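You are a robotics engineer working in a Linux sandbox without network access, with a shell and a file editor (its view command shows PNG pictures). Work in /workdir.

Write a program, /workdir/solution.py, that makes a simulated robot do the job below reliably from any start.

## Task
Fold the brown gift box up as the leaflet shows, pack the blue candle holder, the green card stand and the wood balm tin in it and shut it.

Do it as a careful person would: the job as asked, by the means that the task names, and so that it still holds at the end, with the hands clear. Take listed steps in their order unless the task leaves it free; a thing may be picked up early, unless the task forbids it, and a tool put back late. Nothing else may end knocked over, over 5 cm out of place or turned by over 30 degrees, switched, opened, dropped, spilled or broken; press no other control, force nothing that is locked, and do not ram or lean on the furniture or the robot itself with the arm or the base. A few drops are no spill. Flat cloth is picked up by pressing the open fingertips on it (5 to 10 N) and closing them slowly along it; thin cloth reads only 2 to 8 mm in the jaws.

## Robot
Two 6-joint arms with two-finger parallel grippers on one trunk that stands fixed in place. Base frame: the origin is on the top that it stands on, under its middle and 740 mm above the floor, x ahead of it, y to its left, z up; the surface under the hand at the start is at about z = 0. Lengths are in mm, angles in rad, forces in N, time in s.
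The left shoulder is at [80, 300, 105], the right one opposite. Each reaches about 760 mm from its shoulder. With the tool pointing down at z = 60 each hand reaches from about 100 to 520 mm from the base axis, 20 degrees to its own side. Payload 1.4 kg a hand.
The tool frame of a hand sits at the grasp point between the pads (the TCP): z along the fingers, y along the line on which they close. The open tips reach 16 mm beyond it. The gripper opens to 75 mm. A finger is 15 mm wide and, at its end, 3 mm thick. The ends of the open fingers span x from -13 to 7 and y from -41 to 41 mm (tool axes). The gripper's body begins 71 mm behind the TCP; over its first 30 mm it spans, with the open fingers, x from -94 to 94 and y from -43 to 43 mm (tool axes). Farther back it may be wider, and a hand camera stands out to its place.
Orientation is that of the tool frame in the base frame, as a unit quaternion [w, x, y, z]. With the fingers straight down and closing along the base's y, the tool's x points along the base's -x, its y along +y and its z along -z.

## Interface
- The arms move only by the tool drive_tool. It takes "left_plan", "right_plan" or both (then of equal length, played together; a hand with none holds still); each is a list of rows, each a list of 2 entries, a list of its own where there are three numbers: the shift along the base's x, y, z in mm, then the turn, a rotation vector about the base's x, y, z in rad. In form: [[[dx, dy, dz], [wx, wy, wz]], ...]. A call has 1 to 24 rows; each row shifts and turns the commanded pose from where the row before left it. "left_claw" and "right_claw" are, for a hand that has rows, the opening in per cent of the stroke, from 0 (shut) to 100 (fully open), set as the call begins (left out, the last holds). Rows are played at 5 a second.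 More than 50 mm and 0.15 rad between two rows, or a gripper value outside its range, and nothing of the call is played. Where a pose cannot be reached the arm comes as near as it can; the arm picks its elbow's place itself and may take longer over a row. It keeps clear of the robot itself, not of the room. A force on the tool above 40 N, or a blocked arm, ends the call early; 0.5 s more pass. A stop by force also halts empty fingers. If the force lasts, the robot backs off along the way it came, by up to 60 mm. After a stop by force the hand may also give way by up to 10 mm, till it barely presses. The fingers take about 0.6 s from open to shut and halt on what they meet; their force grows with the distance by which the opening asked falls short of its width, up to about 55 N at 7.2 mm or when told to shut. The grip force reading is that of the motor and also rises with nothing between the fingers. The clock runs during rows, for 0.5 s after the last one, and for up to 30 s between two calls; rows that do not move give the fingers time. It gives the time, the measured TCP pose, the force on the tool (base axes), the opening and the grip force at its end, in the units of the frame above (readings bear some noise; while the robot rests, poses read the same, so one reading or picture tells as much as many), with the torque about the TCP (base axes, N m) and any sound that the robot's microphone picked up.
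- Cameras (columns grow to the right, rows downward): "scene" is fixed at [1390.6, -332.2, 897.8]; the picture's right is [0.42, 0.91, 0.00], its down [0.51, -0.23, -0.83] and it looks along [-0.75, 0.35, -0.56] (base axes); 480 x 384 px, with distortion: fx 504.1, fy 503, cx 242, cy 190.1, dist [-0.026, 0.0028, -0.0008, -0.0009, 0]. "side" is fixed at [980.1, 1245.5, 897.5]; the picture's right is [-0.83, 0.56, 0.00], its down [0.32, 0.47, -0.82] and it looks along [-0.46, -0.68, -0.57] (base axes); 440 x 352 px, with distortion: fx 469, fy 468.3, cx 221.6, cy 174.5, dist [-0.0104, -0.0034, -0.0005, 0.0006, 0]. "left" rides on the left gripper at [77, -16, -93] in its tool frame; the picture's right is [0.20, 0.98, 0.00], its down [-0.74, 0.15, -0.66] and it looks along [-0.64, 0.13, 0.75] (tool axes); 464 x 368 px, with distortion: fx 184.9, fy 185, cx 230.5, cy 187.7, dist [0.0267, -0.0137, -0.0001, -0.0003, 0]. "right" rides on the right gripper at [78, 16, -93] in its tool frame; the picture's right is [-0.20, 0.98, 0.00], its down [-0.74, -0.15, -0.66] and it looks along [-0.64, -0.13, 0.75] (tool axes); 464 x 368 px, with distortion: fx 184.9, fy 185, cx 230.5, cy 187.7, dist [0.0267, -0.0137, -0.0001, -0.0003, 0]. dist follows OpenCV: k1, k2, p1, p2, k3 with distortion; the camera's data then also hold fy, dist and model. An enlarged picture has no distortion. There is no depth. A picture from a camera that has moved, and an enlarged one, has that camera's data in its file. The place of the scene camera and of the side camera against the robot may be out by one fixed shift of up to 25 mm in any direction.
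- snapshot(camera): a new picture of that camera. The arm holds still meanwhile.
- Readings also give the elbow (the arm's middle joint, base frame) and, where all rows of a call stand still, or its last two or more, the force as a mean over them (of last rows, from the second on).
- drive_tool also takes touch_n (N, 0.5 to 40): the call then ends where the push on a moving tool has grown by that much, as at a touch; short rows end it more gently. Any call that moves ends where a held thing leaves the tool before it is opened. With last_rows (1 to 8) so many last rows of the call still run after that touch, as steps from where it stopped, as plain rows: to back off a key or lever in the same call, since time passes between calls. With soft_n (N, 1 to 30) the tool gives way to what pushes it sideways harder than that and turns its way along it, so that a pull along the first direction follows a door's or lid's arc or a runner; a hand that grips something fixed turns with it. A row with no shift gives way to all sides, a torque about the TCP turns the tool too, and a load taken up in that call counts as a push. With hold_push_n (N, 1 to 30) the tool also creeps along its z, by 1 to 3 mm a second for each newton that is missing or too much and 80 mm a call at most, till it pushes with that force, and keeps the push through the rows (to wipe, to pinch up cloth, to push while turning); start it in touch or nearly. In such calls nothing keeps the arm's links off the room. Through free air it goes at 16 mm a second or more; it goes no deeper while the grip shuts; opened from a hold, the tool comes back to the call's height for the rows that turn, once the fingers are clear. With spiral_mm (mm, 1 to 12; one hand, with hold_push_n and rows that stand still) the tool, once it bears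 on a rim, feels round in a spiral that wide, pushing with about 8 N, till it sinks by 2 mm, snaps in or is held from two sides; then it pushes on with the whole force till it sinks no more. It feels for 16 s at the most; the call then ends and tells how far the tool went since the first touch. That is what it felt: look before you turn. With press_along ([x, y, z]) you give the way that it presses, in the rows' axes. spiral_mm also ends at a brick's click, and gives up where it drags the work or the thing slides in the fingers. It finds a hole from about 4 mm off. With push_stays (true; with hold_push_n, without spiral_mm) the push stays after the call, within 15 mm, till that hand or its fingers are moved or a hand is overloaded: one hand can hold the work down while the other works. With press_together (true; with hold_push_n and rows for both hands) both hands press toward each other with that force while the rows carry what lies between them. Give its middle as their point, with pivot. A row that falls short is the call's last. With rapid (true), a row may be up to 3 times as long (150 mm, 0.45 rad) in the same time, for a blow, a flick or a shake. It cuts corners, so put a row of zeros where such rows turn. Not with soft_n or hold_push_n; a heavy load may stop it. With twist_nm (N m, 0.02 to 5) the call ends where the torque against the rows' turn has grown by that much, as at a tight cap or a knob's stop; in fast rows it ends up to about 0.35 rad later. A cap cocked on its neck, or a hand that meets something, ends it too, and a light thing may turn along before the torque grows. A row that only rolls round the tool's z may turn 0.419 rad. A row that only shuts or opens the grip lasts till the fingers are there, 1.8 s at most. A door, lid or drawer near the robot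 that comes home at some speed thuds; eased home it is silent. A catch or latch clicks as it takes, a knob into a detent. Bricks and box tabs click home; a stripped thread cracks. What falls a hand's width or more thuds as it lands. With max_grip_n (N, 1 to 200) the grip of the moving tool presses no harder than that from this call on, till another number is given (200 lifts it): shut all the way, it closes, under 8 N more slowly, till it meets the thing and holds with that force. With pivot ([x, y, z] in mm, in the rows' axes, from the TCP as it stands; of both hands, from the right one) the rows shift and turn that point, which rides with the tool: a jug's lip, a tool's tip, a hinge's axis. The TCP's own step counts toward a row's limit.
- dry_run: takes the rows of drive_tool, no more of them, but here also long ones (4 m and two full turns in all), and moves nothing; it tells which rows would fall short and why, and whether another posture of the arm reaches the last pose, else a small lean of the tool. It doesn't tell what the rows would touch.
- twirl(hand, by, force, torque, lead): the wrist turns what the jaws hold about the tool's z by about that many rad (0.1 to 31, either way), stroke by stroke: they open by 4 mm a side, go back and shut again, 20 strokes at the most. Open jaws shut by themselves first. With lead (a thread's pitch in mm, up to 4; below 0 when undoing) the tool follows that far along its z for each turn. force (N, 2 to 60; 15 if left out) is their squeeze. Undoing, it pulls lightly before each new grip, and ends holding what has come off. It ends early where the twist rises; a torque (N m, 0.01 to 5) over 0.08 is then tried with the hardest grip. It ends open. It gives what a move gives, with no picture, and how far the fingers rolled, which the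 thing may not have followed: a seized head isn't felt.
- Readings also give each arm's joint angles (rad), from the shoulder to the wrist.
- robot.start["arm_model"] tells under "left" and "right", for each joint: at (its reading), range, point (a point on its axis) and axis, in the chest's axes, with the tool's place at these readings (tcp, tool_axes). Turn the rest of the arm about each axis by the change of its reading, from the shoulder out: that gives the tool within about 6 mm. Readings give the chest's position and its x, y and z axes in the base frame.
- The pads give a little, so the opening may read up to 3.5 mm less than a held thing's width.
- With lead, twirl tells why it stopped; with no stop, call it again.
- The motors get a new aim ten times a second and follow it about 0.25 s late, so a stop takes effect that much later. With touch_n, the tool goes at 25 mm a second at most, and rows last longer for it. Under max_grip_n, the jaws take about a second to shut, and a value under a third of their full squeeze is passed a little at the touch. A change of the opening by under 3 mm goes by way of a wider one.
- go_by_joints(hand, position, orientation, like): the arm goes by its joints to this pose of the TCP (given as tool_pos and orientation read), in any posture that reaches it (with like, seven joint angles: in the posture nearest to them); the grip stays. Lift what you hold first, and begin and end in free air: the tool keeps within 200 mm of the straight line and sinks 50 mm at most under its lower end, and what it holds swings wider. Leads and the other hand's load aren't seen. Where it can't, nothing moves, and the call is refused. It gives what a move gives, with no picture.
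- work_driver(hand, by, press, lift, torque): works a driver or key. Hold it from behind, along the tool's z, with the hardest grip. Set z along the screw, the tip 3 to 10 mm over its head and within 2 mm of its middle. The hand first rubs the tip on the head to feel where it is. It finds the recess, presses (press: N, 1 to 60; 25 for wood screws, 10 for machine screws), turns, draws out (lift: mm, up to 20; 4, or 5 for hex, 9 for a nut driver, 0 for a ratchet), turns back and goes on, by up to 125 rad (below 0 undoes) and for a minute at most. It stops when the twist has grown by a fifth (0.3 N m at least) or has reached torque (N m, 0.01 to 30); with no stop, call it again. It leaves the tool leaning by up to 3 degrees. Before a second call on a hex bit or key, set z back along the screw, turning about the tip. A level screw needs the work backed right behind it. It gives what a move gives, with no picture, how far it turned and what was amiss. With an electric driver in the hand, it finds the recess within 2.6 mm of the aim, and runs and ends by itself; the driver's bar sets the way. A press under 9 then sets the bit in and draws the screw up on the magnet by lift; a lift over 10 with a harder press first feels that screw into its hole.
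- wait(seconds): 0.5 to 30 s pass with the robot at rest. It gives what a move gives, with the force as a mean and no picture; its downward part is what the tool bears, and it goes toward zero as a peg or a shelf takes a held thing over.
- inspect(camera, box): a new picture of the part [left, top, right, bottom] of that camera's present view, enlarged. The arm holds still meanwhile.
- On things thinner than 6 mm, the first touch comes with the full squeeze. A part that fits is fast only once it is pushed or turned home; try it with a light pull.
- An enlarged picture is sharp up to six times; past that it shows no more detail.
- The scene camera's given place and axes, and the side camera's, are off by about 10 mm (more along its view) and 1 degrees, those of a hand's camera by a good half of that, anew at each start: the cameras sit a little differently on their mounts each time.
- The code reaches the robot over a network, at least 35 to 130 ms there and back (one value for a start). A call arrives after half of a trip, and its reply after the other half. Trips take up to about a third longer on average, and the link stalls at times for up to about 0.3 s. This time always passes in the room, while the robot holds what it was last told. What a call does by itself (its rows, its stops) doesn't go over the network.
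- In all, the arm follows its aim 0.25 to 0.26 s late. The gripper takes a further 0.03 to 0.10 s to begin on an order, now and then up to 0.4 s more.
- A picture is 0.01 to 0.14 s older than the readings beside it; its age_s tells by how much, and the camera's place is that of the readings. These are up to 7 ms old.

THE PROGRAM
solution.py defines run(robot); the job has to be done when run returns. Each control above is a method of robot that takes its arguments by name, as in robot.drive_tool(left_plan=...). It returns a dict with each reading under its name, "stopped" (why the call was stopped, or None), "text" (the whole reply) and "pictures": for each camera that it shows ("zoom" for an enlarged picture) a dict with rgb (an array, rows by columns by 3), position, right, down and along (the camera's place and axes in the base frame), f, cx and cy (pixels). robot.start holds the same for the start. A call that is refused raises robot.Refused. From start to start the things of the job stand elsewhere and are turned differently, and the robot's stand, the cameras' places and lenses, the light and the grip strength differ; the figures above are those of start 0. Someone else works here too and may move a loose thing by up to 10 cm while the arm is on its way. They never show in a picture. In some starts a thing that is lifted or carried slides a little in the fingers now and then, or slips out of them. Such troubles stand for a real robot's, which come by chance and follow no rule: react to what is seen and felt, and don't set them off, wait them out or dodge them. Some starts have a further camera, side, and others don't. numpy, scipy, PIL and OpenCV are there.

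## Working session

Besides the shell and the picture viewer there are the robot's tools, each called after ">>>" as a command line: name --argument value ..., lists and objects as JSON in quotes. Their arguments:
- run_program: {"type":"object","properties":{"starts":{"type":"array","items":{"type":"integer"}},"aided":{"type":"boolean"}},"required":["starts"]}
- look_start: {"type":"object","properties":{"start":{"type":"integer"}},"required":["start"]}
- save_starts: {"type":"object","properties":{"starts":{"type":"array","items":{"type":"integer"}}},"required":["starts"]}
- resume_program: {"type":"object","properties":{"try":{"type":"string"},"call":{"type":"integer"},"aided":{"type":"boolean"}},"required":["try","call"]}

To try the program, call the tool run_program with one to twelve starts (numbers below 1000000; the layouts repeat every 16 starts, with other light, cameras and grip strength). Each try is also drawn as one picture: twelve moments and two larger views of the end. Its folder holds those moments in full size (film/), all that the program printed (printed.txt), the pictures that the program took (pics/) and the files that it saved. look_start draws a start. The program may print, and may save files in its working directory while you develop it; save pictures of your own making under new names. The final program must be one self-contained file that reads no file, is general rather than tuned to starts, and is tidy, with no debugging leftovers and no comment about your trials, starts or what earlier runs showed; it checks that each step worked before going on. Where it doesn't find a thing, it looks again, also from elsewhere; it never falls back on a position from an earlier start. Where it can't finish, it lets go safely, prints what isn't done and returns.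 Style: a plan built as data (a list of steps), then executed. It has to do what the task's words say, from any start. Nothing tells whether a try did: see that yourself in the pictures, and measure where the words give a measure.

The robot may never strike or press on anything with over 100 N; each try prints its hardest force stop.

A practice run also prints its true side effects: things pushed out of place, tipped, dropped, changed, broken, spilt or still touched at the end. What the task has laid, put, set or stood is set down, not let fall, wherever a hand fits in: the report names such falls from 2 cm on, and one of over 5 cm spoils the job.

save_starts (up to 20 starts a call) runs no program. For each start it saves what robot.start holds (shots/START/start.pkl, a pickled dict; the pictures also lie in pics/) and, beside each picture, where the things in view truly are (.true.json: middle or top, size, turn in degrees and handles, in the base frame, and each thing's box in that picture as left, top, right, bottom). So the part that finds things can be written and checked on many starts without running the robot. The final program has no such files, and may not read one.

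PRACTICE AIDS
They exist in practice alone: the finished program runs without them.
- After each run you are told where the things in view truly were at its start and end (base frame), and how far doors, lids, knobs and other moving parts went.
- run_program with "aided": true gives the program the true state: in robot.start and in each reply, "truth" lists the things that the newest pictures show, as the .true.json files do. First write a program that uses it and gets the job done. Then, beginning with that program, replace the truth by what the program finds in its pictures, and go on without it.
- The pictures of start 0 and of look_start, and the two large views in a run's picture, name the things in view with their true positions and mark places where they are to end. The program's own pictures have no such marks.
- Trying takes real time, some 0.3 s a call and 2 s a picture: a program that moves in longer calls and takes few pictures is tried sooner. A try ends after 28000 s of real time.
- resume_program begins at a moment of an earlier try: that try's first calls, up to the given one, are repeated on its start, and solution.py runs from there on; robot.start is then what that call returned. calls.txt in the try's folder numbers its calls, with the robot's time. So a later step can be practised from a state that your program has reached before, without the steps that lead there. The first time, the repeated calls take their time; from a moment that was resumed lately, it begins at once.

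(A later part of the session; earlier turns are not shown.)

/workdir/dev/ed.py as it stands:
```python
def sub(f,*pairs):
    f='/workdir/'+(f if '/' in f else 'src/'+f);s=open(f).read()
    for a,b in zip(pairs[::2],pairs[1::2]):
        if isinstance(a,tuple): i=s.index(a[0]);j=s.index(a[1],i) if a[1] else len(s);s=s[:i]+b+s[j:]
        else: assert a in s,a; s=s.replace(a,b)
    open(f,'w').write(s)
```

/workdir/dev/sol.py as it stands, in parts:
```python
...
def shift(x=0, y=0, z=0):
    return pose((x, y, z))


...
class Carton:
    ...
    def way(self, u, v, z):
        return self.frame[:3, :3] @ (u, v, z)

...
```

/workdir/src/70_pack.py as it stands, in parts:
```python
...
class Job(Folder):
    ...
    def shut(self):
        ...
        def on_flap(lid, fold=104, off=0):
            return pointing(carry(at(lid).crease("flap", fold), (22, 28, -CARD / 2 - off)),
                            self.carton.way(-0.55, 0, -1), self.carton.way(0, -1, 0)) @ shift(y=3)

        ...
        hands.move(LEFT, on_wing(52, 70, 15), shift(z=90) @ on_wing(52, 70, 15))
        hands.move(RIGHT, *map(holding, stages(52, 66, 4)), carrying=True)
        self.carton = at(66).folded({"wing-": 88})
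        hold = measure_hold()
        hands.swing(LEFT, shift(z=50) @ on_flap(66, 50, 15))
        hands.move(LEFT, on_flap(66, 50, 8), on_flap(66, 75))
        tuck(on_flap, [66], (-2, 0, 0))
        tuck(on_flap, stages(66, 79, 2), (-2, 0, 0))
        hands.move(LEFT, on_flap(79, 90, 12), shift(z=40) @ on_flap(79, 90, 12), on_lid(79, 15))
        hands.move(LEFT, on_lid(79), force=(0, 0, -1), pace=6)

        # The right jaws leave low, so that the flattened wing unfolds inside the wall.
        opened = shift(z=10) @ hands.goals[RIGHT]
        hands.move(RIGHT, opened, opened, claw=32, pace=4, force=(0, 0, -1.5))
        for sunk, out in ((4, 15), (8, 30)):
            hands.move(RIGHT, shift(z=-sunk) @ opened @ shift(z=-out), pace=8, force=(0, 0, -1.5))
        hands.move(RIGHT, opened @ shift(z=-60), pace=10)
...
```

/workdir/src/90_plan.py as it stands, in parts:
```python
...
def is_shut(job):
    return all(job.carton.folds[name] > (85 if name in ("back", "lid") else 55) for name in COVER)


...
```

```bash
cd /workdir; python3 - <<'E'
import sys; sys.path.insert(0,'dev')
from ed import sub
sub('90_plan.py',"else 55)","else 40)")
sub('60_fold.py',"pitch=5","pitch=14")
sub('70_pack.py',"way(-0.55, 0, -1)","way(-0.45, 0, -1)","on_flap(79, 90, 12), shift(z=40) @ on_flap(79, 90, 12)","on_flap(79, 92, 7), shift(z=40) @ on_flap(79, 92, 7)")
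E
python3 dev/build.py; cd dev; python3 fake.py 4 99 1 | grep -E "^(19|2)"; cat body.py; cd ..; ./f 066_start100 727 775;  ./f 066_start100 603 619
```

```text
19 raise_back:1220 slide:995 left room -1022 z 31 [77. 73. -6.]
23 shut:1358 hold_lid:1300 hold_wing:1210 swing:750 left room -2 z 125 [ 82.  73. -12.]
23 shut:1367 tuck:1351 near {'flap/body': -8, 'wing-/column': 3, 'wing-/body': 2}
23 shut:1369 low 12
23 shut:1381 low 9
23 shut:1383 low 12
23 shut:1383 low 8
23 shut:1384 low 11
23 shut:1384 right room 3 z 72 [-86.  52. -81.]
from sol import *
def balls(arm,joints=None):
    T,P,A=arm.chain(arm.joints if joints is None else joints);t=lambda *p:carry(T,p);s=-1 if arm.side==LEFT else 1;o=[]
    def seg(n,a,b,r): o.extend((*(a+(b-a)*k),r,n) for k in np.linspace(0,1,int(np.linalg.norm(b-a)/12)+2))
    up=cross(unit(P[3]-P[2]),A[2])
    seg(0,P[0],P[1],42);seg(1,P[1],P[2],36);seg(2,P[2]+50*up,P[3],34);seg(3,P[3],t(0,0,-167),34);seg(4,t(0,0,-167),P[4],33);seg(5,t(0,0,-167),t(0,0,-95),31)
    for y in(-25,25): seg(6,t(-76,y,-88),t(40,y,-88),18)
    seg(7,t(20,0,-115),t(100,20*s,-118),9);seg(7,t(99,20*s,-118),t(100,20*s,-118),20)
    for y in(-1,1):
        for x in(0,-40,-80): seg(8,t(-2,y*arm.opening/2,11),t(x,y*arm.opening/2,-60),6)
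    return np.array(o)
PART='base upper fore wrist motor column body stalk finger'.split()
def gap(a,b):
    d=np.linalg.norm(a[:,None,:3]-b[:,:3],axis=2)-a[:,None,3]-b[:,3];i,j=np.unravel_index(d.argmin(),d.shape);return d.min(),PART[int(a[i,4])],PART[int(b[j,4])]
def leaflet(a):
    n=np.array([cos(28)*cos(7),-cos(28)*sin(7),sin(28)]);q=a[:,:3]-(228,410,0)
    d=np.linalg.norm(np.maximum(0,np.c_[q@n,-(q@(sin(7),cos(7),0)),q[:,2]-270]),axis=1)-a[:,3];return d.min(),PART[int(a[d.argmin(),4])]
727 :1356 :1298 L 0 -1 0 F 6 0 -1 o34 | 316 214 -172 
728 :1356 :1298 L -0 1 1 F 4 -1 0 o2 | 314 219 -173 w-=72
729 :1356 :1300 L 1 -2 -2 F -4 -1 2 o2 | 294 213 -171 t1 back=70 lid=12
730 :1356 :1305 R 1 -1 0 F 2 1 -1 o40 | 294 213 -171 t1 
735 :1356 :1307 R 2 -0 1 F 3 2 -0 o40 | 293 213 -171 w+=69
736 :1356 :1308 R -0 3 0 F -1 3 1 o40 | 293 214 -171 w+=119
737 :1356 :1309 R 4 2 -0 F 1 2 2 o24 | 292 217 -171 back=68 lid=13 w+=142 w-=74
738 :1356 :1310 R 3 3 -1 F 4 7 -1 o5 | 289 220 -173 w+=172 w-=76
739 :1356 :1311 R 3 3 -1 F 3 6 0 o5 | 289 220 -173 
740 :1356 :1313 L 2 -2 -5 F -1 0 0 o28 | 289 222 -173 w-=67
741 :1356 :1314 L -0 -1 -1 F -1 0 0 o28 | 289 222 -173 back=69
742 :1356 :1315 L 0 -1 1 F 0 1 -2 o0 | 289 222 -173 
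743 :1357 L -0 1 1 F 2 0 -2 o0 | 289 223 -173 
748 :1360 R -1 -1 2 F -3 -1 3 o5 | 289 224 -173 back=90 lid=26
753 :1363 L -1 1 0 F -1 0 -0 o0 | 289 224 -173 
754 :1364 :1349 L -0 -0 -0 F -1 -4 0 o0 R 1 -1 1 F -0 1 1 o5 | 288 225 -173 w-=102
755 :1365 :1349 L 2 -1 -1 F -1 -2 0 o0 R -0 -1 2 F -1 2 2 o5 | 289 224 -173 lid=50
756 :1366 L 2 -1 -3 F 1 2 -1 o0 | 289 224 -173 w-=86
757 :1367 R 0 0 1 F -1 -0 2 o5 | 288 224 -173 lid=65
762 :1370 L 0 1 0 F 1 0 -0 o0 | 288 224 -173 
763 :1371 L 0 -2 2 F 1 2 2 o0 | 289 224 -173 flap=82
764 :1372 :1349 L 2 -2 1 F 4 1 2 o0 R 0 0 -0 F -1 -0 3 o5 | 291 223 -173 flap=106
765 :1373 :1349 L 1 -2 1 F 2 0 0 o0 R -1 -0 1 F -0 3 4 o5 | 292 224 -173 lid=78
766 :1374 L -1 -1 -1 F 2 0 -2 o0 | 289 225 -173 flap=97
767 :1375 L 0 -1 0 F -1 -0 2 o0 | 289 225 -173 
768 :1379 R -0 -0 -2 F -1 -3 -1 o32 | 289 225 -172 w+=161
769 :1381 R 0 -2 -1 F -2 -4 -0 o32 | 290 219 -175 w+=151
770 :1381 R 2 -3 1 F -1 -3 1 o32 | 290 212 -177 flap=95 lid=79 w+=134
771 :1382 R -1 0 -2 F 1 -2 -2 o32 | 290 212 -177 w+=103
772 :1383 L 3 2 -4 F -1 -1 2 o0 | 290 212 -177 flap=90 lid=90
773 :1384 L 0 1 -2 F -0 -0 -0 o0 | 290 212 -177 
774 :1385 L 0 1 -1 F 1 -0 -2 o0 | 290 212 -177 
775 :1387 :772 R -0 1 -0 F 1 -1 -3 o32 | 290 212 -177 

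604 :1218 :1209 L 1 -1 0 F -2 1 0 o34 | 228 237 -143 
605 :1218 :1210 L 0 -2 0 F 1 0 1 o34 | 228 237 -143 
606 :1218 :1211 L 1 1 1 F -1 -0 2 o2 | 228 237 -143 w-=72
607 :1219 :998 L 10 -5 4 F -1 -2 6 o2 | 310 213 -171 lid=3
608 :1221 R 1 5 1 F 2 3 -1 o0 | 310 213 -171 
609 :1222 R 0 2 1 F -0 -0 1 o0 | 310 213 -172 
610 :1223 R 3 7 -6 F -2 5 23 o0 | 310 213 -172 
611 :1224 L 2 -1 -5 F -3 0 -0 o2 | 310 213 -172 lid=9
612 :1225 L 9 1 -3 F 5 -0 -2 o2 | 310 213 -171 lid=0
613 :1227 R 1 -0 2 F 5 5 -2 o0 | 314 214 -172 back=31
614 :1228 :1045 R 0 -1 3 F 1 3 -1 o0 | 314 214 -172 
615 :1228 :1045 R 1 0 1 F -2 -0 2 o74 | 315 214 -172 
616 :1228 :1045 L 5 1 -1 F 3 1 -0 o2 R 1 -1 -0 F -1 -0 2 o74 | 315 214 -172 
617 :1229 L 2 0 -0 F 1 0 0 o28 | 316 214 -172 back=21 w-=67
618 :1230 L 1 0 -1 F 0 -0 -2 o28 | 316 214 -172 
```

>>> run_program --starts '[112,113,114,118,120,121,124,125,126]' --aided true

```text
start 112: the program ran to its end; ended at 1464 s after 919 calls; force stops 4, the hardest at 40 N; side effects: none; picture: runs/067_start112/film.png
truly, at the start (base frame, mm): brown gift box middle [383.0, 250.0, 2.0], turned 94.0 degrees; blue candle holder middle [334.0, -29.0, 14.0], turned 89.0 degrees; brown gift box inside top [381.0, 250.0, 3.0], turned 94.0 degrees; green card stand middle [419.0, -31.0, 14.0], turned 89.0 degrees; wood balm tin middle [504.0, -33.0, 14.0], turned 89.0 degrees; folded green t-shirt middle [455.0, -245.0, 31.0], turned 91.0 degrees; folded green t-shirt middle [445.0, -249.0, 10.0], turned 89.0 degrees; brown gift box right side middle [375.0, 361.0, 2.0], turned to 0.0 degrees (shut 90.0, open 0.0); brown gift box front wall middle [489.0, 258.0, 2.0], turned to -0.0 degrees (shut 90.0, open 0.0); brown gift box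 right front ear middle [482.0, 368.0, 2.0], turned to -0.0 degrees (shut 90.0, open 0.0); brown gift box wall top middle [517.0, 260.0, 2.0], turned to -0.0 degrees (shut 90.0, open 0.0); brown gift box back wall middle [277.0, 243.0, 2.0], turned to -0.0 degrees (shut 90.0, open 0.0); brown gift box right back ear middle [270.0, 353.0, 2.0], turned to 0.0 degrees (shut 90.0, open 0.0); brown gift box inner wall middle [544.0, 261.0, 2.0], turned to 0.0 degrees (shut 90.0, open 0.0); brown gift box left side middle [391.0, 139.0, 2.0], turned to 0.0 degrees (shut 90.0, open 0.0); blue t-shirt middle [208.0, -283.0, 31.0], its own corners (two of the hem, then the upper outer ends) [[285.0, -276.0, 1.0], [213.0, -286.0, 1.0], [157.0, -182.0, 1.0], [262.0, -358.0, 1.0]], the middle of its top edge [123.0, -259.0, 5.0], 20% lying open
truly, at the end (base frame, mm): brown gift box middle [301.0, 222.0, 2.0], turned -90.0 degrees; blue candle holder middle [269.0, 190.0, 13.0], turned 118.0 degrees; brown gift box inside top [303.0, 222.0, 3.0], turned -90.0 degrees; green card stand middle [295.0, 260.0, 13.0], turned 178.0 degrees; wood balm tin middle [332.0, 189.0, 13.0], turned 125.0 degrees; brown gift box left lid wing middle [303.0, 304.0, 30.0], turned to 87.8 degrees (shut 90.0, open 0.0); brown gift box lid middle [306.0, 222.0, 49.0], turned to 90.6 degrees (shut 90.0, open 0.0); brown gift box left side middle [302.0, 308.0, 26.0], turned to 89.3 degrees (shut 90.0, open 0.0); brown gift box wall top middle [223.0, 222.0, 51.0], turned to 88.8 degrees (shut 90.0, open 0.0); brown gift box left back ear middle [378.0, 281.0, 26.0], turned to 93.0 degrees (shut 90.0, open 0.0); brown gift box left front ear middle [223.0, 279.0, 26.0], turned to 89.6 degrees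 (shut 90.0, open 0.0); brown gift box lid flap middle [230.0, 222.0, 28.0], turned to 89.7 degrees (shut 90.0, open 0.0); blue t-shirt middle [208.0, -283.0, 31.0], its own corners (two of the hem, then the upper outer ends) [[285.0, -276.0, 1.0], [213.0, -286.0, 1.0], [157.0, -182.0, 1.0], [262.0, -358.0, 1.0]], the middle of its top edge [123.0, -259.0, 5.0], 20% lying open; brown gift box inner wall middle [227.0, 222.0, 27.0], turned to 90.4 degrees (shut 90.0, open 0.0); brown gift box back wall middle [383.0, 221.0, 26.0], turned to 90.5 degrees (shut 90.0, open 0.0); brown gift box front wall middle [219.0, 222.0, 26.0], turned to 89.4 degrees (shut 90.0, open 0.0)
truly, parts that move: brown gift box right side turns from 90 (shut) to 0 (open) degrees: 0 at the start, 0 to 149.9 on the way, 89.3 at the end; brown gift box front wall turns from 90 (shut) to 0 (open) degrees: -0 at the start, -3.3 to 90.6 on the way, 89.4 at the end; brown gift box right front ear turns from 90 (shut) to 0 (open) degrees: -0 at the start, -27.9 to 160.3 on the way, 89.6 at the end; brown gift box wall top turns from 90 (shut) to 0 (open) degrees: -0 at the start, -0.2 to 97.5 on the way, 88.8 at the end; brown gift box back wall turns from 90 (shut) to 0 (open) degrees: -0 at the start, -1.3 to 90.5 on the way, 90.5 at the end; brown gift box right back ear turns from 90 (shut) to 0 (open) degrees: 0 at the start, -28 to 172 on the way, 90 at the end; brown gift box inner wall turns from 90 (shut) to 0 (open) degrees: 0 at the start, -0.2 to 105.3 on the way, 90.4 at the end; brown gift box left side turns from 90 (shut) to 0 (open) degrees: 0 at the start, 0 to 148.9 on the way, 89.3 at the end

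start 113: the program ran to its end; ended at 1274 s after 787 calls; force stops 0; side effects: none; picture: runs/067_start113/film.png
truly, at the start (base frame, mm): brown gift box middle [344.0, 231.0, 2.0], turned 86.0 degrees; blue candle holder middle [379.0, -5.0, 14.0], turned -91.0 degrees; brown gift box inside top [342.0, 231.0, 3.0], turned 86.0 degrees; green card stand middle [294.0, -4.0, 14.0], turned -91.0 degrees; wood balm tin middle [209.0, -3.0, 14.0], turned -91.0 degrees; folded green t-shirt middle [455.0, -245.0, 31.0], turned 91.0 degrees; folded green t-shirt middle [445.0, -249.0, 10.0], turned 89.0 degrees; brown gift box right side middle [350.0, 342.0, 2.0], turned to 0.0 degrees (shut 90.0, open 0.0); brown gift box right front ear middle [458.0, 335.0, 2.0], turned to -0.0 degrees (shut 90.0, open 0.0); brown gift box front wall middle [450.0, 225.0, 2.0], turned to -0.0 degrees (shut 90.0, open 0.0); brown gift box wall top middle [477.0, 223.0, 2.0], turned to -0.0 degrees (shut 90.0, open 0.0); brown gift box inner wall middle [505.0, 221.0, 2.0], turned to 0.0 degrees (shut 90.0, open 0.0); brown gift box right back ear middle [245.0, 348.0, 2.0], turned to 0.0 degrees (shut 90.0, open 0.0); brown gift box back wall middle [238.0, 238.0, 2.0], turned to -0.0 degrees (shut 90.0, open 0.0); blue t-shirt middle [208.0, -283.0, 31.0], its own corners (two of the hem, then the upper outer ends) [[285.0, -276.0, 1.0], [213.0, -286.0, 1.0], [157.0, -182.0, 1.0], [262.0, -358.0, 1.0]], the middle of its top edge [123.0, -259.0, 5.0], 20% lying open; brown gift box left side middle [337.0, 120.0, 2.0], turned to 0.0 degrees (shut 90.0, open 0.0)
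truly, at the end (base frame, mm): brown gift box middle [278.0, 202.0, 2.0], turned -63.0 degrees; blue candle holder middle [270.0, 156.0, 13.0], turned -32.0 degrees; brown gift box inside top [280.0, 202.0, 3.0], turned -63.0 degrees; green card stand middle [263.0, 237.0, 13.0], turned 25.0 degrees; wood balm tin middle [326.0, 189.0, 13.0], turned 0.0 degrees; brown gift box right side middle [318.0, 124.0, 26.0], turned to 89.5 degrees (shut 90.0, open 0.0); brown gift box right back ear middle [375.0, 184.0, 26.0], turned to 89.6 degrees (shut 90.0, open 0.0); blue t-shirt middle [208.0, -283.0, 31.0], its own corners (two of the hem, then the upper outer ends) [[285.0, -276.0, 1.0], [213.0, -286.0, 1.0], [157.0, -182.0, 1.0], [262.0, -358.0, 1.0]], the middle of its top edge [123.0, -259.0, 5.0], 20% lying open; folded green t-shirt middle [455.0, -245.0, 31.0], turned 91.0 degrees; brown gift box wall top middle [208.0, 166.0, 51.0], turned to 88.6 degrees (shut 90.0, open 0.0); folded green t-shirt middle [445.0, -249.0, 10.0], turned 89.0 degrees; brown gift box right front ear middle [235.0, 115.0, 26.0], turned to 89.6 degrees (shut 90.0, open 0.0); brown gift box right lid wing middle [482.0, 206.0, 80.0], turned to 72.6 degrees (shut 90.0, open 0.0); brown gift box inner wall middle [212.0, 168.0, 27.0], turned to 90.5 degrees (shut 90.0, open 0.0); brown gift box front wall middle [205.0, 164.0, 26.0], turned to 89.4 degrees (shut 90.0, open 0.0); brown gift box back wall middle [371.0, 249.0, 11.0], turned to 23.7 degrees (shut 90.0, open 0.0)
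truly, parts that move: brown gift box right side turns from 90 (shut) to 0 (open) degrees: 0 at the start, 0 to 149.5 on the way, 89.5 at the end; brown gift box right front ear turns from 90 (shut) to 0 (open) degrees: -0 at the start, -27.6 to 158.7 on the way, 89.6 at the end; brown gift box front wall turns from 90 (shut) to 0 (open) degrees: -0 at the start, -3.1 to 90.6 on the way, 89.4 at the end; brown gift box wall top turns from 90 (shut) to 0 (open) degrees: -0 at the start, -0.2 to 97.6 on the way, 88.6 at the end; brown gift box inner wall turns from 90 (shut) to 0 (open) degrees: 0 at the start, -0.1 to 103.9 on the way, 90.5 at the end; brown gift box right back ear turns from 90 (shut) to 0 (open) degrees: 0 at the start, -27.7 to 172 on the way, 89.6 at the end; brown gift box back wall turns from 90 (shut) to 0 (open) degrees: -0 at the start, -1.3 to 63 on the way, 23.7 at the end; brown gift box left side turns from 90 (shut) to 0 (open) degrees: 0 at the start, 0 to 148.4 on the way, 89.1 at the end

start 114: the program ran to its end; ended at 1343 s after 855 calls; force stops 1, the hardest at 40 N; side effects: none; picture: runs/067_start114/film.png
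truly, at the start (base frame, mm): brown gift box middle [465.0, 265.0, 2.0], turned 89.0 degrees; blue candle holder middle [344.0, -30.0, 14.0], turned -102.0 degrees; brown gift box inside top [463.0, 265.0, 3.0], turned 89.0 degrees; green card stand middle [261.0, -12.0, 14.0], turned -102.0 degrees; wood balm tin middle [178.0, 6.0, 14.0], turned -102.0 degrees; folded green t-shirt middle [455.0, -245.0, 31.0], turned 91.0 degrees; folded green t-shirt middle [445.0, -249.0, 10.0], turned 89.0 degrees; brown gift box back wall middle [359.0, 268.0, 2.0], turned to -0.0 degrees (shut 90.0, open 0.0); brown gift box right back ear middle [362.0, 379.0, 2.0], turned to 0.0 degrees (shut 90.0, open 0.0); brown gift box right side middle [467.0, 376.0, 2.0], turned to 0.0 degrees (shut 90.0, open 0.0); brown gift box lid middle [258.0, 270.0, 2.0], turned to 0.0 degrees (shut 90.0, open 0.0); brown gift box left back ear middle [357.0, 157.0, 2.0], turned to 0.0 degrees (shut 90.0, open 0.0); brown gift box left side middle [462.0, 154.0, 2.0], turned to 0.0 degrees (shut 90.0, open 0.0); brown gift box right lid wing middle [257.0, 371.0, 2.0], turned to 0.0 degrees (shut 90.0, open 0.0); blue t-shirt middle [208.0, -283.0, 31.0], its own corners (two of the hem, then the upper outer ends) [[285.0, -276.0, 1.0], [213.0, -286.0, 1.0], [157.0, -182.0, 1.0], [262.0, -358.0, 1.0]], the middle of its top edge [123.0, -259.0, 5.0], 20% lying open; brown gift box front wall middle [571.0, 263.0, 2.0], turned to -0.0 degrees (shut 90.0, open 0.0)
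truly, at the end (base frame, mm): brown gift box middle [290.0, 213.0, 2.0], turned -91.0 degrees; blue candle holder middle [260.0, 179.0, 13.0], turned -61.0 degrees; brown gift box inside top [291.0, 213.0, 3.0], turned -91.0 degrees; green card stand middle [296.0, 248.0, 13.0], turned 1.0 degrees; brown gift box lid middle [294.0, 213.0, 49.0], turned to 90.9 degrees (shut 90.0, open 0.0); brown gift box wall top middle [211.0, 214.0, 51.0], turned to 88.8 degrees (shut 90.0, open 0.0); brown gift box lid flap middle [218.0, 214.0, 27.0], turned to 89.4 degrees (shut 90.0, open 0.0); brown gift box right lid wing middle [290.0, 135.0, 30.0], turned to 103.4 degrees (shut 90.0, open 0.0); brown gift box inner wall middle [215.0, 214.0, 27.0], turned to 90.4 degrees (shut 90.0, open 0.0); brown gift box front wall middle [208.0, 214.0, 26.0], turned to 89.4 degrees (shut 90.0, open 0.0); brown gift box right front ear middle [210.0, 157.0, 26.0], turned to 89.6 degrees (shut 90.0, open 0.0); brown gift box right side middle [288.0, 126.0, 26.0], turned to 89.3 degrees (shut 90.0, open 0.0); blue t-shirt middle [208.0, -283.0, 31.0], its own corners (two of the hem, then the upper outer ends) [[285.0, -276.0, 1.0], [213.0, -286.0, 1.0], [157.0, -182.0, 1.0], [262.0, -358.0, 1.0]], the middle of its top edge [123.0, -259.0, 5.0], 20% lying open; brown gift box left front ear middle [212.0, 272.0, 26.0], turned to 89.6 degrees (shut 90.0, open 0.0); brown gift box left lid wing middle [293.0, 296.0, 30.0], turned to 87.8 degrees (shut 90.0, open 0.0); brown gift box back wall middle [371.0, 212.0, 26.0], turned to 90.5 degrees (shut 90.0, open 0.0)
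truly, parts that move: brown gift box back wall turns from 90 (shut) to 0 (open) degrees: -0 at the start, -1.3 to 90.5 on the way, 90.5 at the end; brown gift box right back ear turns from 90 (shut) to 0 (open) degrees: 0 at the start, -26.9 to 172 on the way, 90 at the end; brown gift box right side turns from 90 (shut) to 0 (open) degrees: 0 at the start, 0 to 149.2 on the way, 89.3 at the end; brown gift box lid turns from 90 (shut) to 0 (open) degrees: 0 at the start, -0.7 to 90.9 on the way, 90.9 at the end; brown gift box left back ear turns from 90 (shut) to 0 (open) degrees: 0 at the start, -17.3 to 172 on the way, 91.7 at the end; brown gift box left side turns from 90 (shut) to 0 (open) degrees: 0 at the start, 0 to 145.9 on the way, 89.3 at the end; brown gift box right lid wing turns from 90 (shut) to 0 (open) degrees: 0 at the start, 0 to 172 on the way, 103.4 at the end; brown gift box front wall turns from 90 (shut) to 0 (open) degrees: -0 at the start, -1.7 to 90.8 on the way, 89.4 at the end

start 118: the program ran to its end; ended at 1274 s after 821 calls; force stops 1, the hardest at 42 N; side effects: none; picture: runs/067_start118/film.png
truly, at the start (base frame, mm): brown gift box middle [295.0, 245.0, 2.0], turned 108.0 degrees; blue candle holder middle [310.0, -42.0, 14.0], turned 92.0 degrees; brown gift box inside top [294.0, 245.0, 3.0], turned 108.0 degrees; green card stand middle [395.0, -38.0, 14.0], turned 92.0 degrees; wood balm tin middle [480.0, -35.0, 14.0], turned 92.0 degrees; brown gift box front wall middle [397.0, 278.0, 2.0], turned to 0.0 degrees (shut 90.0, open 0.0); brown gift box wall top middle [423.0, 286.0, 2.0], turned to -0.0 degrees (shut 90.0, open 0.0); brown gift box inner wall middle [449.0,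 294.0, 2.0], turned to -0.0 degrees (shut 90.0, open 0.0); folded green t-shirt middle [455.0, -245.0, 31.0], turned 91.0 degrees; folded green t-shirt middle [445.0, -249.0, 10.0], turned 89.0 degrees; brown gift box right front ear middle [364.0, 384.0, 2.0], turned to 0.0 degrees (shut 90.0, open 0.0); brown gift box left front ear middle [431.0, 172.0, 2.0], turned to 0.0 degrees (shut 90.0, open 0.0); brown gift box right side middle [262.0, 351.0, 2.0], turned to 0.0 degrees (shut 90.0, open 0.0); brown gift box left side middle [329.0, 139.0, 2.0], turned to 0.0 degrees (shut 90.0, open 0.0); blue t-shirt middle [208.0, -283.0, 31.0], its own corners (two of the hem, then the upper outer ends) [[285.0, -276.0, 1.0], [213.0, -286.0, 1.0], [157.0, -182.0, 1.0], [262.0, -358.0, 1.0]], the middle of its top edge [123.0, -259.0, 5.0], 20% lying open; brown gift box back wall middle [194.0, 213.0, 2.0], turned to 0.0 degrees (shut 90.0, open 0.0)
truly, at the end (base frame, mm): brown gift box middle [293.0, 201.0, 2.0], turned -67.0 degrees; blue candle holder middle [277.0, 155.0, 13.0], turned 143.0 degrees; brown gift box inside top [294.0, 202.0, 3.0], turned -67.0 degrees; green card stand middle [276.0, 231.0, 13.0], turned -157.0 degrees; wood balm tin middle [336.0, 181.0, 13.0], turned 154.0 degrees; brown gift box right side middle [327.0, 121.0, 26.0], turned to 89.7 degrees (shut 90.0, open 0.0); brown gift box right back ear middle [388.0, 177.0, 26.0], turned to 89.8 degrees (shut 90.0, open 0.0); blue t-shirt middle [208.0, -283.0, 31.0], its own corners (two of the hem, then the upper outer ends) [[285.0, -276.0, 1.0], [213.0, -286.0, 1.0], [157.0, -182.0, 1.0], [262.0, -358.0, 1.0]], the middle of its top edge [123.0, -259.0, 5.0], 20% lying open;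 brown gift box wall top middle [220.0, 170.0, 51.0], turned to 89.0 degrees (shut 90.0, open 0.0); folded green t-shirt middle [455.0, -245.0, 31.0], turned 91.0 degrees; brown gift box right lid wing middle [494.0, 191.0, 83.0], turned to 71.3 degrees (shut 90.0, open 0.0); brown gift box right front ear middle [243.0, 117.0, 26.0], turned to 89.6 degrees (shut 90.0, open 0.0); folded green t-shirt middle [445.0, -249.0, 10.0], turned 89.0 degrees; brown gift box inner wall middle [224.0, 171.0, 27.0], turned to 90.2 degrees (shut 90.0, open 0.0); brown gift box front wall middle [217.0, 169.0, 26.0], turned to 89.4 degrees (shut 90.0, open 0.0); brown gift box back wall middle [388.0, 242.0, 12.0], turned to 25.1 degrees (shut 90.0, open 0.0)
truly, parts that move: brown gift box front wall turns from 90 (shut) to 0 (open) degrees: 0 at the start, -2.5 to 90.6 on the way, 89.4 at the end; brown gift box wall top turns from 90 (shut) to 0 (open) degrees: -0 at the start, -0.2 to 98.4 on the way, 89 at the end; brown gift box inner wall turns from 90 (shut) to 0 (open) degrees: -0 at the start, -0.1 to 108.2 on the way, 90.2 at the end; brown gift box right front ear turns from 90 (shut) to 0 (open) degrees: 0 at the start, -28.7 to 158.5 on the way, 89.6 at the end; brown gift box left front ear turns from 90 (shut) to 0 (open) degrees: 0 at the start, -25.5 to 164.7 on the way, 89.6 at the end; brown gift box right side turns from 90 (shut) to 0 (open) degrees: 0 at the start, 0 to 150.2 on the way, 89.7 at the end; brown gift box left side turns from 90 (shut) to 0 (open) degrees: 0 at the start, 0 to 148.9 on the way, 89.1 at the end; brown gift box back wall turns from 90 (shut) to 0 (open) degrees: 0 at the start, -1.5 to 63.5 on the way, 25.1 at the end

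start 120: the program ran to its end; ended at 1392 s after 858 calls; force stops 2, the hardest at 55 N; side effects: none; picture: runs/067_start120/film.png
truly, at the start (base frame, mm): brown gift box middle [462.0, 274.0, 2.0], turned 111.0 degrees; blue candle holder middle [200.0, 2.0, 14.0], turned 77.0 degrees; brown gift box inside top [461.0, 273.0, 3.0], turned 111.0 degrees; green card stand middle [283.0, -18.0, 14.0], turned 77.0 degrees; wood balm tin middle [366.0, -38.0, 14.0], turned 77.0 degrees; folded green t-shirt middle [455.0, -245.0, 31.0], turned 91.0 degrees; folded green t-shirt middle [445.0, -249.0, 10.0], turned 89.0 degrees; brown gift box back wall middle [363.0, 236.0, 2.0], turned to -0.0 degrees (shut 90.0, open 0.0); brown gift box right side middle [422.0, 378.0, 2.0], turned to 0.0 degrees (shut 90.0, open 0.0); brown gift box right back ear middle [324.0, 340.0, 2.0], turned to 0.0 degrees (shut 90.0, open 0.0); brown gift box front wall middle [561.0, 312.0, 2.0], turned to -0.0 degrees (shut 90.0, open 0.0); brown gift box lid middle [269.0, 199.0, 2.0], turned to 0.0 degrees (shut 90.0, open 0.0); brown gift box left side middle [502.0, 170.0, 2.0], turned to 0.0 degrees (shut 90.0, open 0.0); brown gift box left back ear middle [403.0, 132.0, 2.0], turned to 0.0 degrees (shut 90.0, open 0.0); brown gift box right lid wing middle [229.0, 292.0, 2.0], turned to 0.0 degrees (shut 90.0, open 0.0); brown gift box right front ear middle [522.0, 416.0, 2.0], turned to -0.0 degrees (shut 90.0, open 0.0)
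truly, at the end (base frame, mm): brown gift box middle [321.0, 241.0, 2.0], turned -89.0 degrees; blue candle holder middle [290.0, 202.0, 13.0], turned 122.0 degrees; brown gift box inside top [322.0, 241.0, 3.0], turned -89.0 degrees; green card stand middle [318.0, 273.0, 13.0], turned -177.0 degrees; wood balm tin middle [358.0, 205.0, 13.0], turned 128.0 degrees; brown gift box lid middle [331.0, 241.0, 70.0], turned to 79.3 degrees (shut 90.0, open 0.0); brown gift box lid flap middle [252.0, 240.0, 70.0], turned to 89.1 degrees (shut 90.0, open 0.0); brown gift box wall top middle [242.0, 240.0, 50.0], turned to 93.5 degrees (shut 90.0, open 0.0); brown gift box right lid wing middle [325.0, 164.0, 53.0], turned to 106.3 degrees (shut 90.0, open 0.0); brown gift box left lid wing middle [323.0, 323.0, 52.0], turned to 87.6 degrees (shut 90.0, open 0.0); brown gift box inner wall middle [246.0, 240.0, 26.0], turned to 85.6 degrees (shut 90.0, open 0.0); blue t-shirt middle [208.0, -283.0, 31.0], its own corners (two of the hem, then the upper outer ends) [[285.0, -276.0, 1.0], [213.0, -286.0, 1.0], [157.0, -182.0, 1.0], [262.0, -358.0, 1.0]], the middle of its top edge [123.0, -259.0, 5.0], 20% lying open; brown gift box front wall middle [239.0, 240.0, 26.0], turned to 89.4 degrees (shut 90.0, open 0.0); brown gift box right front ear middle [243.0, 182.0, 26.0], turned to 89.6 degrees (shut 90.0, open 0.0); brown gift box right side middle [322.0, 154.0, 26.0], turned to 89.5 degrees (shut 90.0, open 0.0); folded green t-shirt middle [455.0, -245.0, 31.0], turned 91.0 degrees
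truly, parts that move: brown gift box back wall turns from 90 (shut) to 0 (open) degrees: -0 at the start, -1.5 to 90.5 on the way, 86.1 at the end; brown gift box right side turns from 90 (shut) to 0 (open) degrees: 0 at the start, 0 to 150.1 on the way, 89.5 at the end; brown gift box right back ear turns from 90 (shut) to 0 (open) degrees: 0 at the start, -28.4 to 172 on the way, 89.3 at the end; brown gift box front wall turns from 90 (shut) to 0 (open) degrees: -0 at the start, -2.1 to 90.6 on the way, 89.4 at the end; brown gift box lid turns from 90 (shut) to 0 (open) degrees: 0 at the start, -0.8 to 79.4 on the way, 79.3 at the end; brown gift box left side turns from 90 (shut) to 0 (open) degrees: 0 at the start, 0 to 149.3 on the way, 89.5 at the end; brown gift box left back ear turns from 90 (shut) to 0 (open) degrees: 0 at the start, -26.5 to 172 on the way, 89.3 at the end; brown gift box right lid wing turns from 90 (shut) to 0 (open) degrees: 0 at the start, 0 to 172 on the way, 106.3 at the end

start 121: the program ran to its end; ended at 1385 s after 890 calls; force stops 0; side effects: none; picture: runs/067_start121/film.png
truly, at the start (base frame, mm): brown gift box middle [350.0, 282.0, 2.0], turned 101.0 degrees; blue candle holder middle [333.0, -25.0, 14.0], turned 96.0 degrees; brown gift box inside top [349.0, 282.0, 3.0], turned 101.0 degrees; green card stand middle [417.0, -16.0, 14.0], turned 96.0 degrees; wood balm tin middle [502.0, -8.0, 14.0], turned 96.0 degrees; folded green t-shirt middle [455.0, -245.0, 31.0], turned 91.0 degrees; brown gift box front wall middle [455.0, 302.0, 2.0], turned to -0.0 degrees (shut 90.0, open 0.0); folded green t-shirt middle [445.0, -249.0, 10.0], turned 89.0 degrees; brown gift box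 wall top middle [482.0, 307.0, 2.0], turned to -0.0 degrees (shut 90.0, open 0.0); brown gift box inner wall middle [509.0, 312.0, 2.0], turned to 0.0 degrees (shut 90.0, open 0.0); brown gift box right side middle [330.0, 391.0, 2.0], turned to 0.0 degrees (shut 90.0, open 0.0); brown gift box right front ear middle [435.0, 411.0, 2.0], turned to -0.0 degrees (shut 90.0, open 0.0); brown gift box left side middle [371.0, 173.0, 2.0], turned to 0.0 degrees (shut 90.0, open 0.0); brown gift box left front ear middle [476.0, 193.0, 2.0], turned to -0.0 degrees (shut 90.0, open 0.0); brown gift box back wall middle [246.0, 262.0, 2.0], turned to -0.0 degrees (shut 90.0, open 0.0); blue t-shirt middle [208.0, -283.0, 31.0], its own corners (two of the hem, then the upper outer ends) [[285.0, -276.0, 1.0], [213.0, -286.0, 1.0], [157.0, -182.0, 1.0], [262.0, -358.0, 1.0]], the middle of its top edge [123.0, -259.0, 5.0], 20% lying open
truly, at the end (base frame, mm): brown gift box middle [309.0, 215.0, 2.0], turned -90.0 degrees; blue candle holder middle [280.0, 179.0, 13.0], turned 122.0 degrees; brown gift box inside top [311.0, 215.0, 3.0], turned -90.0 degrees; green card stand middle [310.0, 253.0, 13.0], turned -180.0 degrees; wood balm tin middle [340.0, 180.0, 13.0], turned 133.0 degrees; brown gift box lid middle [314.0, 215.0, 49.0], turned to 90.6 degrees (shut 90.0, open 0.0); brown gift box left lid wing middle [311.0, 297.0, 30.0], turned to 87.8 degrees (shut 90.0, open 0.0); brown gift box left side middle [309.0, 301.0, 26.0], turned to 89.3 degrees (shut 90.0, open 0.0); brown gift box wall top middle [231.0, 214.0, 51.0], turned to 89.0 degrees (shut 90.0, open 0.0); brown gift box left back ear middle [386.0, 274.0, 26.0], turned to 92.2 degrees (shut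 90.0, open 0.0); brown gift box left front ear middle [231.0, 272.0, 26.0], turned to 89.6 degrees (shut 90.0, open 0.0); blue t-shirt middle [208.0, -283.0, 31.0], its own corners (two of the hem, then the upper outer ends) [[285.0, -276.0, 1.0], [213.0, -286.0, 1.0], [157.0, -182.0, 1.0], [262.0, -358.0, 1.0]], the middle of its top edge [123.0, -259.0, 5.0], 20% lying open; brown gift box lid flap middle [238.0, 214.0, 27.0], turned to 89.7 degrees (shut 90.0, open 0.0); brown gift box inner wall middle [235.0, 214.0, 27.0], turned to 90.2 degrees (shut 90.0, open 0.0); brown gift box back wall middle [391.0, 215.0, 26.0], turned to 90.5 degrees (shut 90.0, open 0.0); brown gift box front wall middle [227.0, 214.0, 26.0], turned to 89.4 degrees (shut 90.0, open 0.0)
truly, parts that move: brown gift box front wall turns from 90 (shut) to 0 (open) degrees: -0 at the start, -1.9 to 90.6 on the way, 89.4 at the end; brown gift box wall top turns from 90 (shut) to 0 (open) degrees: -0 at the start, -0.2 to 98.5 on the way, 89 at the end; brown gift box inner wall turns from 90 (shut) to 0 (open) degrees: 0 at the start, -0.1 to 106.5 on the way, 90.2 at the end; brown gift box right side turns from 90 (shut) to 0 (open) degrees: 0 at the start, 0 to 149.3 on the way, 89.3 at the end; brown gift box right front ear turns from 90 (shut) to 0 (open) degrees: -0 at the start, -27.3 to 159.2 on the way, 89.6 at the end; brown gift box left side turns from 90 (shut) to 0 (open) degrees: 0 at the start, 0 to 148.9 on the way, 89.3 at the end; brown gift box left front ear turns from 90 (shut) to 0 (open) degrees: -0 at the start, -25.1 to 164.4 on the way, 89.6 at the end; brown gift box back wall turns from 90 (shut) to 0 (open) degrees: -0 at the start, -1.5 to 90.5 on the way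, 90.5 at the end

start 124: the program ran to its end; ended at 1295 s after 820 calls; force stops 1, the hardest at 40 N; side effects: none; picture: runs/067_start124/film.png
truly, at the start (base frame, mm): brown gift box middle [295.0, 246.0, 2.0], turned 110.0 degrees; blue candle holder middle [317.0, -15.0, 14.0], turned 85.0 degrees; brown gift box inside top [293.0, 246.0, 3.0], turned 110.0 degrees; green card stand middle [401.0, -22.0, 14.0], turned 85.0 degrees; wood balm tin middle [486.0, -29.0, 14.0], turned 85.0 degrees; folded green t-shirt middle [455.0, -245.0, 31.0], turned 91.0 degrees; brown gift box front wall middle [394.0, 283.0, 2.0], turned to -0.0 degrees (shut 90.0, open 0.0); brown gift box wall top middle [421.0, 293.0, 2.0], turned to 0.0 degrees (shut 90.0, open 0.0); brown gift box inner wall middle [446.0, 303.0, 2.0], turned to 0.0 degrees (shut 90.0, open 0.0); folded green t-shirt middle [445.0, -249.0, 10.0], turned 89.0 degrees; brown gift box right front ear middle [357.0, 388.0, 2.0], turned to -0.0 degrees (shut 90.0, open 0.0); brown gift box left front ear middle [434.0, 180.0, 2.0], turned to -0.0 degrees (shut 90.0, open 0.0); brown gift box right side middle [256.0, 351.0, 2.0], turned to -0.0 degrees (shut 90.0, open 0.0); brown gift box left side middle [333.0, 142.0, 2.0], turned to -0.0 degrees (shut 90.0, open 0.0); blue t-shirt middle [208.0, -283.0, 31.0], its own corners (two of the hem, then the upper outer ends) [[285.0, -276.0, 1.0], [213.0, -286.0, 1.0], [157.0, -182.0, 1.0], [262.0, -358.0, 1.0]], the middle of its top edge [123.0, -259.0, 5.0], 20% lying open; brown gift box back wall middle [195.0, 209.0, 2.0], turned to -0.0 degrees (shut 90.0, open 0.0)
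truly, at the end (base frame, mm): brown gift box middle [315.0, 214.0, 2.0], turned -89.0 degrees; blue candle holder middle [289.0, 177.0, 13.0], turned 121.0 degrees; brown gift box inside top [316.0, 214.0, 3.0], turned -89.0 degrees; green card stand middle [316.0, 250.0, 13.0], turned -178.0 degrees; wood balm tin middle [353.0, 181.0, 13.0], turned 126.0 degrees; brown gift box lid middle [319.0, 214.0, 50.0], turned to 90.3 degrees (shut 90.0, open 0.0); brown gift box wall top middle [236.0, 212.0, 51.0], turned to 89.1 degrees (shut 90.0, open 0.0); brown gift box lid flap middle [243.0, 212.0, 28.0], turned to 90.0 degrees (shut 90.0, open 0.0); brown gift box right lid wing middle [318.0, 136.0, 31.0], turned to 103.4 degrees (shut 90.0, open 0.0); brown gift box inner wall middle [240.0, 212.0, 27.0], turned to 90.1 degrees (shut 90.0, open 0.0); brown gift box front wall middle [233.0, 212.0, 26.0], turned to 89.4 degrees (shut 90.0, open 0.0); brown gift box right front ear middle [238.0, 154.0, 26.0], turned to 89.6 degrees (shut 90.0, open 0.0); brown gift box right side middle [317.0, 127.0, 26.0], turned to 89.2 degrees (shut 90.0, open 0.0); brown gift box left front ear middle [235.0, 269.0, 26.0], turned to 89.6 degrees (shut 90.0, open 0.0); brown gift box left lid wing middle [314.0, 296.0, 31.0], turned to 87.7 degrees (shut 90.0, open 0.0); folded green t-shirt middle [455.0, -245.0, 31.0], turned 91.0 degrees
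truly, parts that move: brown gift box front wall turns from 90 (shut) to 0 (open) degrees: -0 at the start, -2.7 to 90.6 on the way, 89.4 at the end; brown gift box wall top turns from 90 (shut) to 0 (open) degrees: 0 at the start, -0.2 to 98.6 on the way, 89.1 at the end; brown gift box inner wall turns from 90 (shut) to 0 (open) degrees: 0 at the start, -0.1 to 109.3 on the way, 90.1 at the end; brown gift box right front ear turns from 90 (shut) to 0 (open) degrees: -0 at the start, -27.5 to 158.7 on the way, 89.6 at the end; brown gift box left front ear turns from 90 (shut) to 0 (open) degrees: -0 at the start, -24.9 to 162.8 on the way, 89.6 at the end; brown gift box right side turns from 90 (shut) to 0 (open) degrees: -0 at the start, -0 to 149.4 on the way, 89.2 at the end; brown gift box left side turns from 90 (shut) to 0 (open) degrees: -0 at the start, -0 to 148.6 on the way, 89.2 at the end; brown gift box back wall turns from 90 (shut) to 0 (open) degrees: -0 at the start, -1.5 to 90.5 on the way, 90.5 at the end

start 125: the program ran to its end; ended at 1325 s after 857 calls; force stops 1, the hardest at 40 N; side effects: none; picture: runs/067_start125/film.png
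truly, at the start (base frame, mm): brown gift box middle [448.0, 233.0, 2.0], turned 83.0 degrees; blue candle holder middle [328.0, -23.0, 14.0], turned 86.0 degrees; brown gift box inside top [446.0, 233.0, 3.0], turned 83.0 degrees; green card stand middle [413.0, -29.0, 14.0], turned 86.0 degrees; wood balm tin middle [498.0, -34.0, 14.0], turned 86.0 degrees; folded green t-shirt middle [455.0, -245.0, 31.0], turned 91.0 degrees; folded green t-shirt middle [445.0, -249.0, 10.0], turned 89.0 degrees; brown gift box right back ear middle [356.0, 355.0, 2.0], turned to 0.0 degrees (shut 90.0, open 0.0); brown gift box back wall middle [342.0, 245.0, 2.0], turned to -0.0 degrees (shut 90.0, open 0.0); brown gift box right side middle [461.0, 343.0, 2.0], turned to 0.0 degrees (shut 90.0, open 0.0); brown gift box right lid wing middle [251.0, 357.0, 2.0], turned to 0.0 degrees (shut 90.0, open 0.0); brown gift box lid middle [242.0, 256.0, 2.0], turned to 0.0 degrees (shut 90.0, open 0.0); brown gift box right front ear middle [567.0, 330.0, 2.0], turned to -0.0 degrees (shut 90.0, open 0.0); brown gift box front wall middle [554.0, 220.0, 2.0], turned to -0.0 degrees (shut 90.0, open 0.0); brown gift box left back ear middle [330.0, 134.0, 2.0], turned to 0.0 degrees (shut 90.0, open 0.0); brown gift box left side middle [435.0, 122.0, 2.0], turned to 0.0 degrees (shut 90.0, open 0.0)
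truly, at the end (base frame, mm): brown gift box middle [314.0, 218.0, 2.0], turned -90.0 degrees; blue candle holder middle [286.0, 180.0, 13.0], turned 118.0 degrees; brown gift box inside top [315.0, 218.0, 3.0], turned -90.0 degrees; green card stand middle [314.0, 251.0, 13.0], turned -178.0 degrees; wood balm tin middle [349.0, 182.0, 13.0], turned 126.0 degrees; brown gift box lid middle [318.0, 218.0, 49.0], turned to 90.6 degrees (shut 90.0, open 0.0); brown gift box wall top middle [235.0, 218.0, 51.0], turned to 90.3 degrees (shut 90.0, open 0.0); brown gift box right lid wing middle [315.0, 141.0, 31.0], turned to 103.4 degrees (shut 90.0, open 0.0); brown gift box lid flap middle [242.0, 218.0, 28.0], turned to 89.7 degrees (shut 90.0, open 0.0); brown gift box inner wall middle [239.0, 218.0, 26.0], turned to 88.9 degrees (shut 90.0, open 0.0); brown gift box front wall middle [232.0, 218.0, 26.0], turned to 89.4 degrees (shut 90.0, open 0.0); brown gift box right front ear middle [235.0, 161.0, 26.0], turned to 89.6 degrees (shut 90.0, open 0.0); brown gift box right side middle [314.0, 131.0, 26.0], turned to 89.3 degrees (shut 90.0, open 0.0); brown gift box left front ear middle [235.0, 276.0, 26.0], turned to 89.6 degrees (shut 90.0, open 0.0); folded green t-shirt middle [455.0, -245.0, 31.0], turned 91.0 degrees; brown gift box left lid wing middle [316.0, 301.0, 30.0], turned to 87.8 degrees (shut 90.0, open 0.0)
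truly, parts that move: brown gift box right back ear turns from 90 (shut) to 0 (open) degrees: 0 at the start, -27.8 to 172 on the way, 90 at the end; brown gift box back wall turns from 90 (shut) to 0 (open) degrees: -0 at the start, -1 to 90.5 on the way, 90.5 at the end; brown gift box right side turns from 90 (shut) to 0 (open) degrees: 0 at the start, 0 to 149.5 on the way, 89.3 at the end; brown gift box right lid wing turns from 90 (shut) to 0 (open) degrees: 0 at the start, 0 to 172 on the way, 103.4 at the end; brown gift box lid turns from 90 (shut) to 0 (open) degrees: 0 at the start, -1.3 to 90.6 on the way, 90.6 at the end; brown gift box right front ear turns from 90 (shut) to 0 (open) degrees: -0 at the start, -27.7 to 160.4 on the way, 89.6 at the end; brown gift box front wall turns from 90 (shut) to 0 (open) degrees: -0 at the start, -1.9 to 90.6 on the way, 89.4 at the end; brown gift box left back ear turns from 90 (shut) to 0 (open) degrees: 0 at the start, -25.2 to 172 on the way, 92.2 at the end

start 126: the program ran to its end; ended at 1392 s after 900 calls; force stops 2, the hardest at 40 N; side effects: none; picture: runs/067_start126/film.png
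truly, at the start (base frame, mm): brown gift box middle [356.0, 238.0, 2.0], turned 83.0 degrees; blue candle holder middle [323.0, -16.0, 14.0], turned 85.0 degrees; brown gift box inside top [354.0, 239.0, 3.0], turned 83.0 degrees; green card stand middle [408.0, -23.0, 14.0], turned 85.0 degrees; wood balm tin middle [493.0, -29.0, 14.0], turned 85.0 degrees; folded green t-shirt middle [455.0, -245.0, 31.0], turned 91.0 degrees; folded green t-shirt middle [445.0, -249.0, 10.0], turned 89.0 degrees; brown gift box right side middle [370.0, 349.0, 2.0], turned to 0.0 degrees (shut 90.0, open 0.0); brown gift box right front ear middle [476.0, 335.0, 2.0], turned to -0.0 degrees (shut 90.0, open 0.0); brown gift box front wall middle [462.0, 225.0, 2.0], turned to -0.0 degrees (shut 90.0, open 0.0); brown gift box wall top middle [489.0, 222.0, 2.0], turned to -0.0 degrees (shut 90.0, open 0.0); brown gift box inner wall middle [517.0, 218.0, 2.0], turned to 0.0 degrees (shut 90.0, open 0.0); brown gift box right back ear middle [265.0, 361.0, 2.0], turned to 0.0 degrees (shut 90.0, open 0.0); brown gift box back wall middle [251.0, 251.0, 2.0], turned to -0.0 degrees (shut 90.0, open 0.0); blue t-shirt middle [208.0, -283.0, 31.0], its own corners (two of the hem, then the upper outer ends) [[285.0, -276.0, 1.0], [213.0, -286.0, 1.0], [157.0, -182.0, 1.0], [262.0, -358.0, 1.0]], the middle of its top edge [123.0, -259.0, 5.0], 20% lying open; brown gift box left side middle [343.0, 128.0, 2.0], turned to 0.0 degrees (shut 90.0, open 0.0)
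truly, at the end (base frame, mm): brown gift box middle [297.0, 219.0, 2.0], turned -90.0 degrees; blue candle holder middle [269.0, 183.0, 13.0], turned 118.0 degrees; brown gift box inside top [299.0, 219.0, 3.0], turned -90.0 degrees; green card stand middle [298.0, 253.0, 13.0], turned -178.0 degrees; wood balm tin middle [332.0, 182.0, 13.0], turned 124.0 degrees; brown gift box lid middle [301.0, 219.0, 49.0], turned to 90.5 degrees (shut 90.0, open 0.0); brown gift box wall top middle [218.0, 218.0, 51.0], turned to 88.7 degrees (shut 90.0, open 0.0); brown gift box left lid wing middle [298.0, 302.0, 30.0], turned to 87.8 degrees (shut 90.0, open 0.0); brown gift box left side middle [296.0, 306.0, 26.0], turned to 89.3 degrees (shut 90.0, open 0.0); brown gift box lid flap middle [225.0, 218.0, 28.0], turned to 89.8 degrees (shut 90.0, open 0.0); brown gift box inner wall middle [222.0, 218.0, 27.0], turned to 90.5 degrees (shut 90.0, open 0.0); brown gift box left front ear middle [218.0, 276.0, 26.0], turned to 89.6 degrees (shut 90.0, open 0.0); brown gift box front wall middle [215.0, 218.0, 26.0], turned to 89.4 degrees (shut 90.0, open 0.0); blue t-shirt middle [208.0, -283.0, 31.0], its own corners (two of the hem, then the upper outer ends) [[285.0, -276.0, 1.0], [213.0, -286.0, 1.0], [157.0, -182.0, 1.0], [262.0, -358.0, 1.0]], the middle of its top edge [123.0, -259.0, 5.0], 20% lying open; brown gift box back wall middle [378.0, 219.0, 26.0], turned to 90.5 degrees (shut 90.0, open 0.0); brown gift box right lid wing middle [299.0, 141.0, 31.0], turned to 103.4 degrees (shut 90.0, open 0.0)
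truly, parts that move: brown gift box right side turns from 90 (shut) to 0 (open) degrees: 0 at the start, 0 to 149.4 on the way, 89.2 at the end; brown gift box right front ear turns from 90 (shut) to 0 (open) degrees: -0 at the start, -27 to 159.9 on the way, 89.6 at the end; brown gift box front wall turns from 90 (shut) to 0 (open) degrees: -0 at the start, -1.9 to 90.6 on the way, 89.4 at the end; brown gift box wall top turns from 90 (shut) to 0 (open) degrees: -0 at the start, -0.2 to 98 on the way, 88.7 at the end; brown gift box inner wall turns from 90 (shut) to 0 (open) degrees: 0 at the start, -0.1 to 107.5 on the way, 90.5 at the end; brown gift box right back ear turns from 90 (shut) to 0 (open) degrees: 0 at the start, -27.2 to 172 on the way, 90 at the end; brown gift box back wall turns from 90 (shut) to 0 (open) degrees: -0 at the start, -1.3 to 90.5 on the way, 90.5 at the end; brown gift box left side turns from 90 (shut) to 0 (open) degrees: 0 at the start, 0 to 148.4 on the way, 89.3 at the end
```

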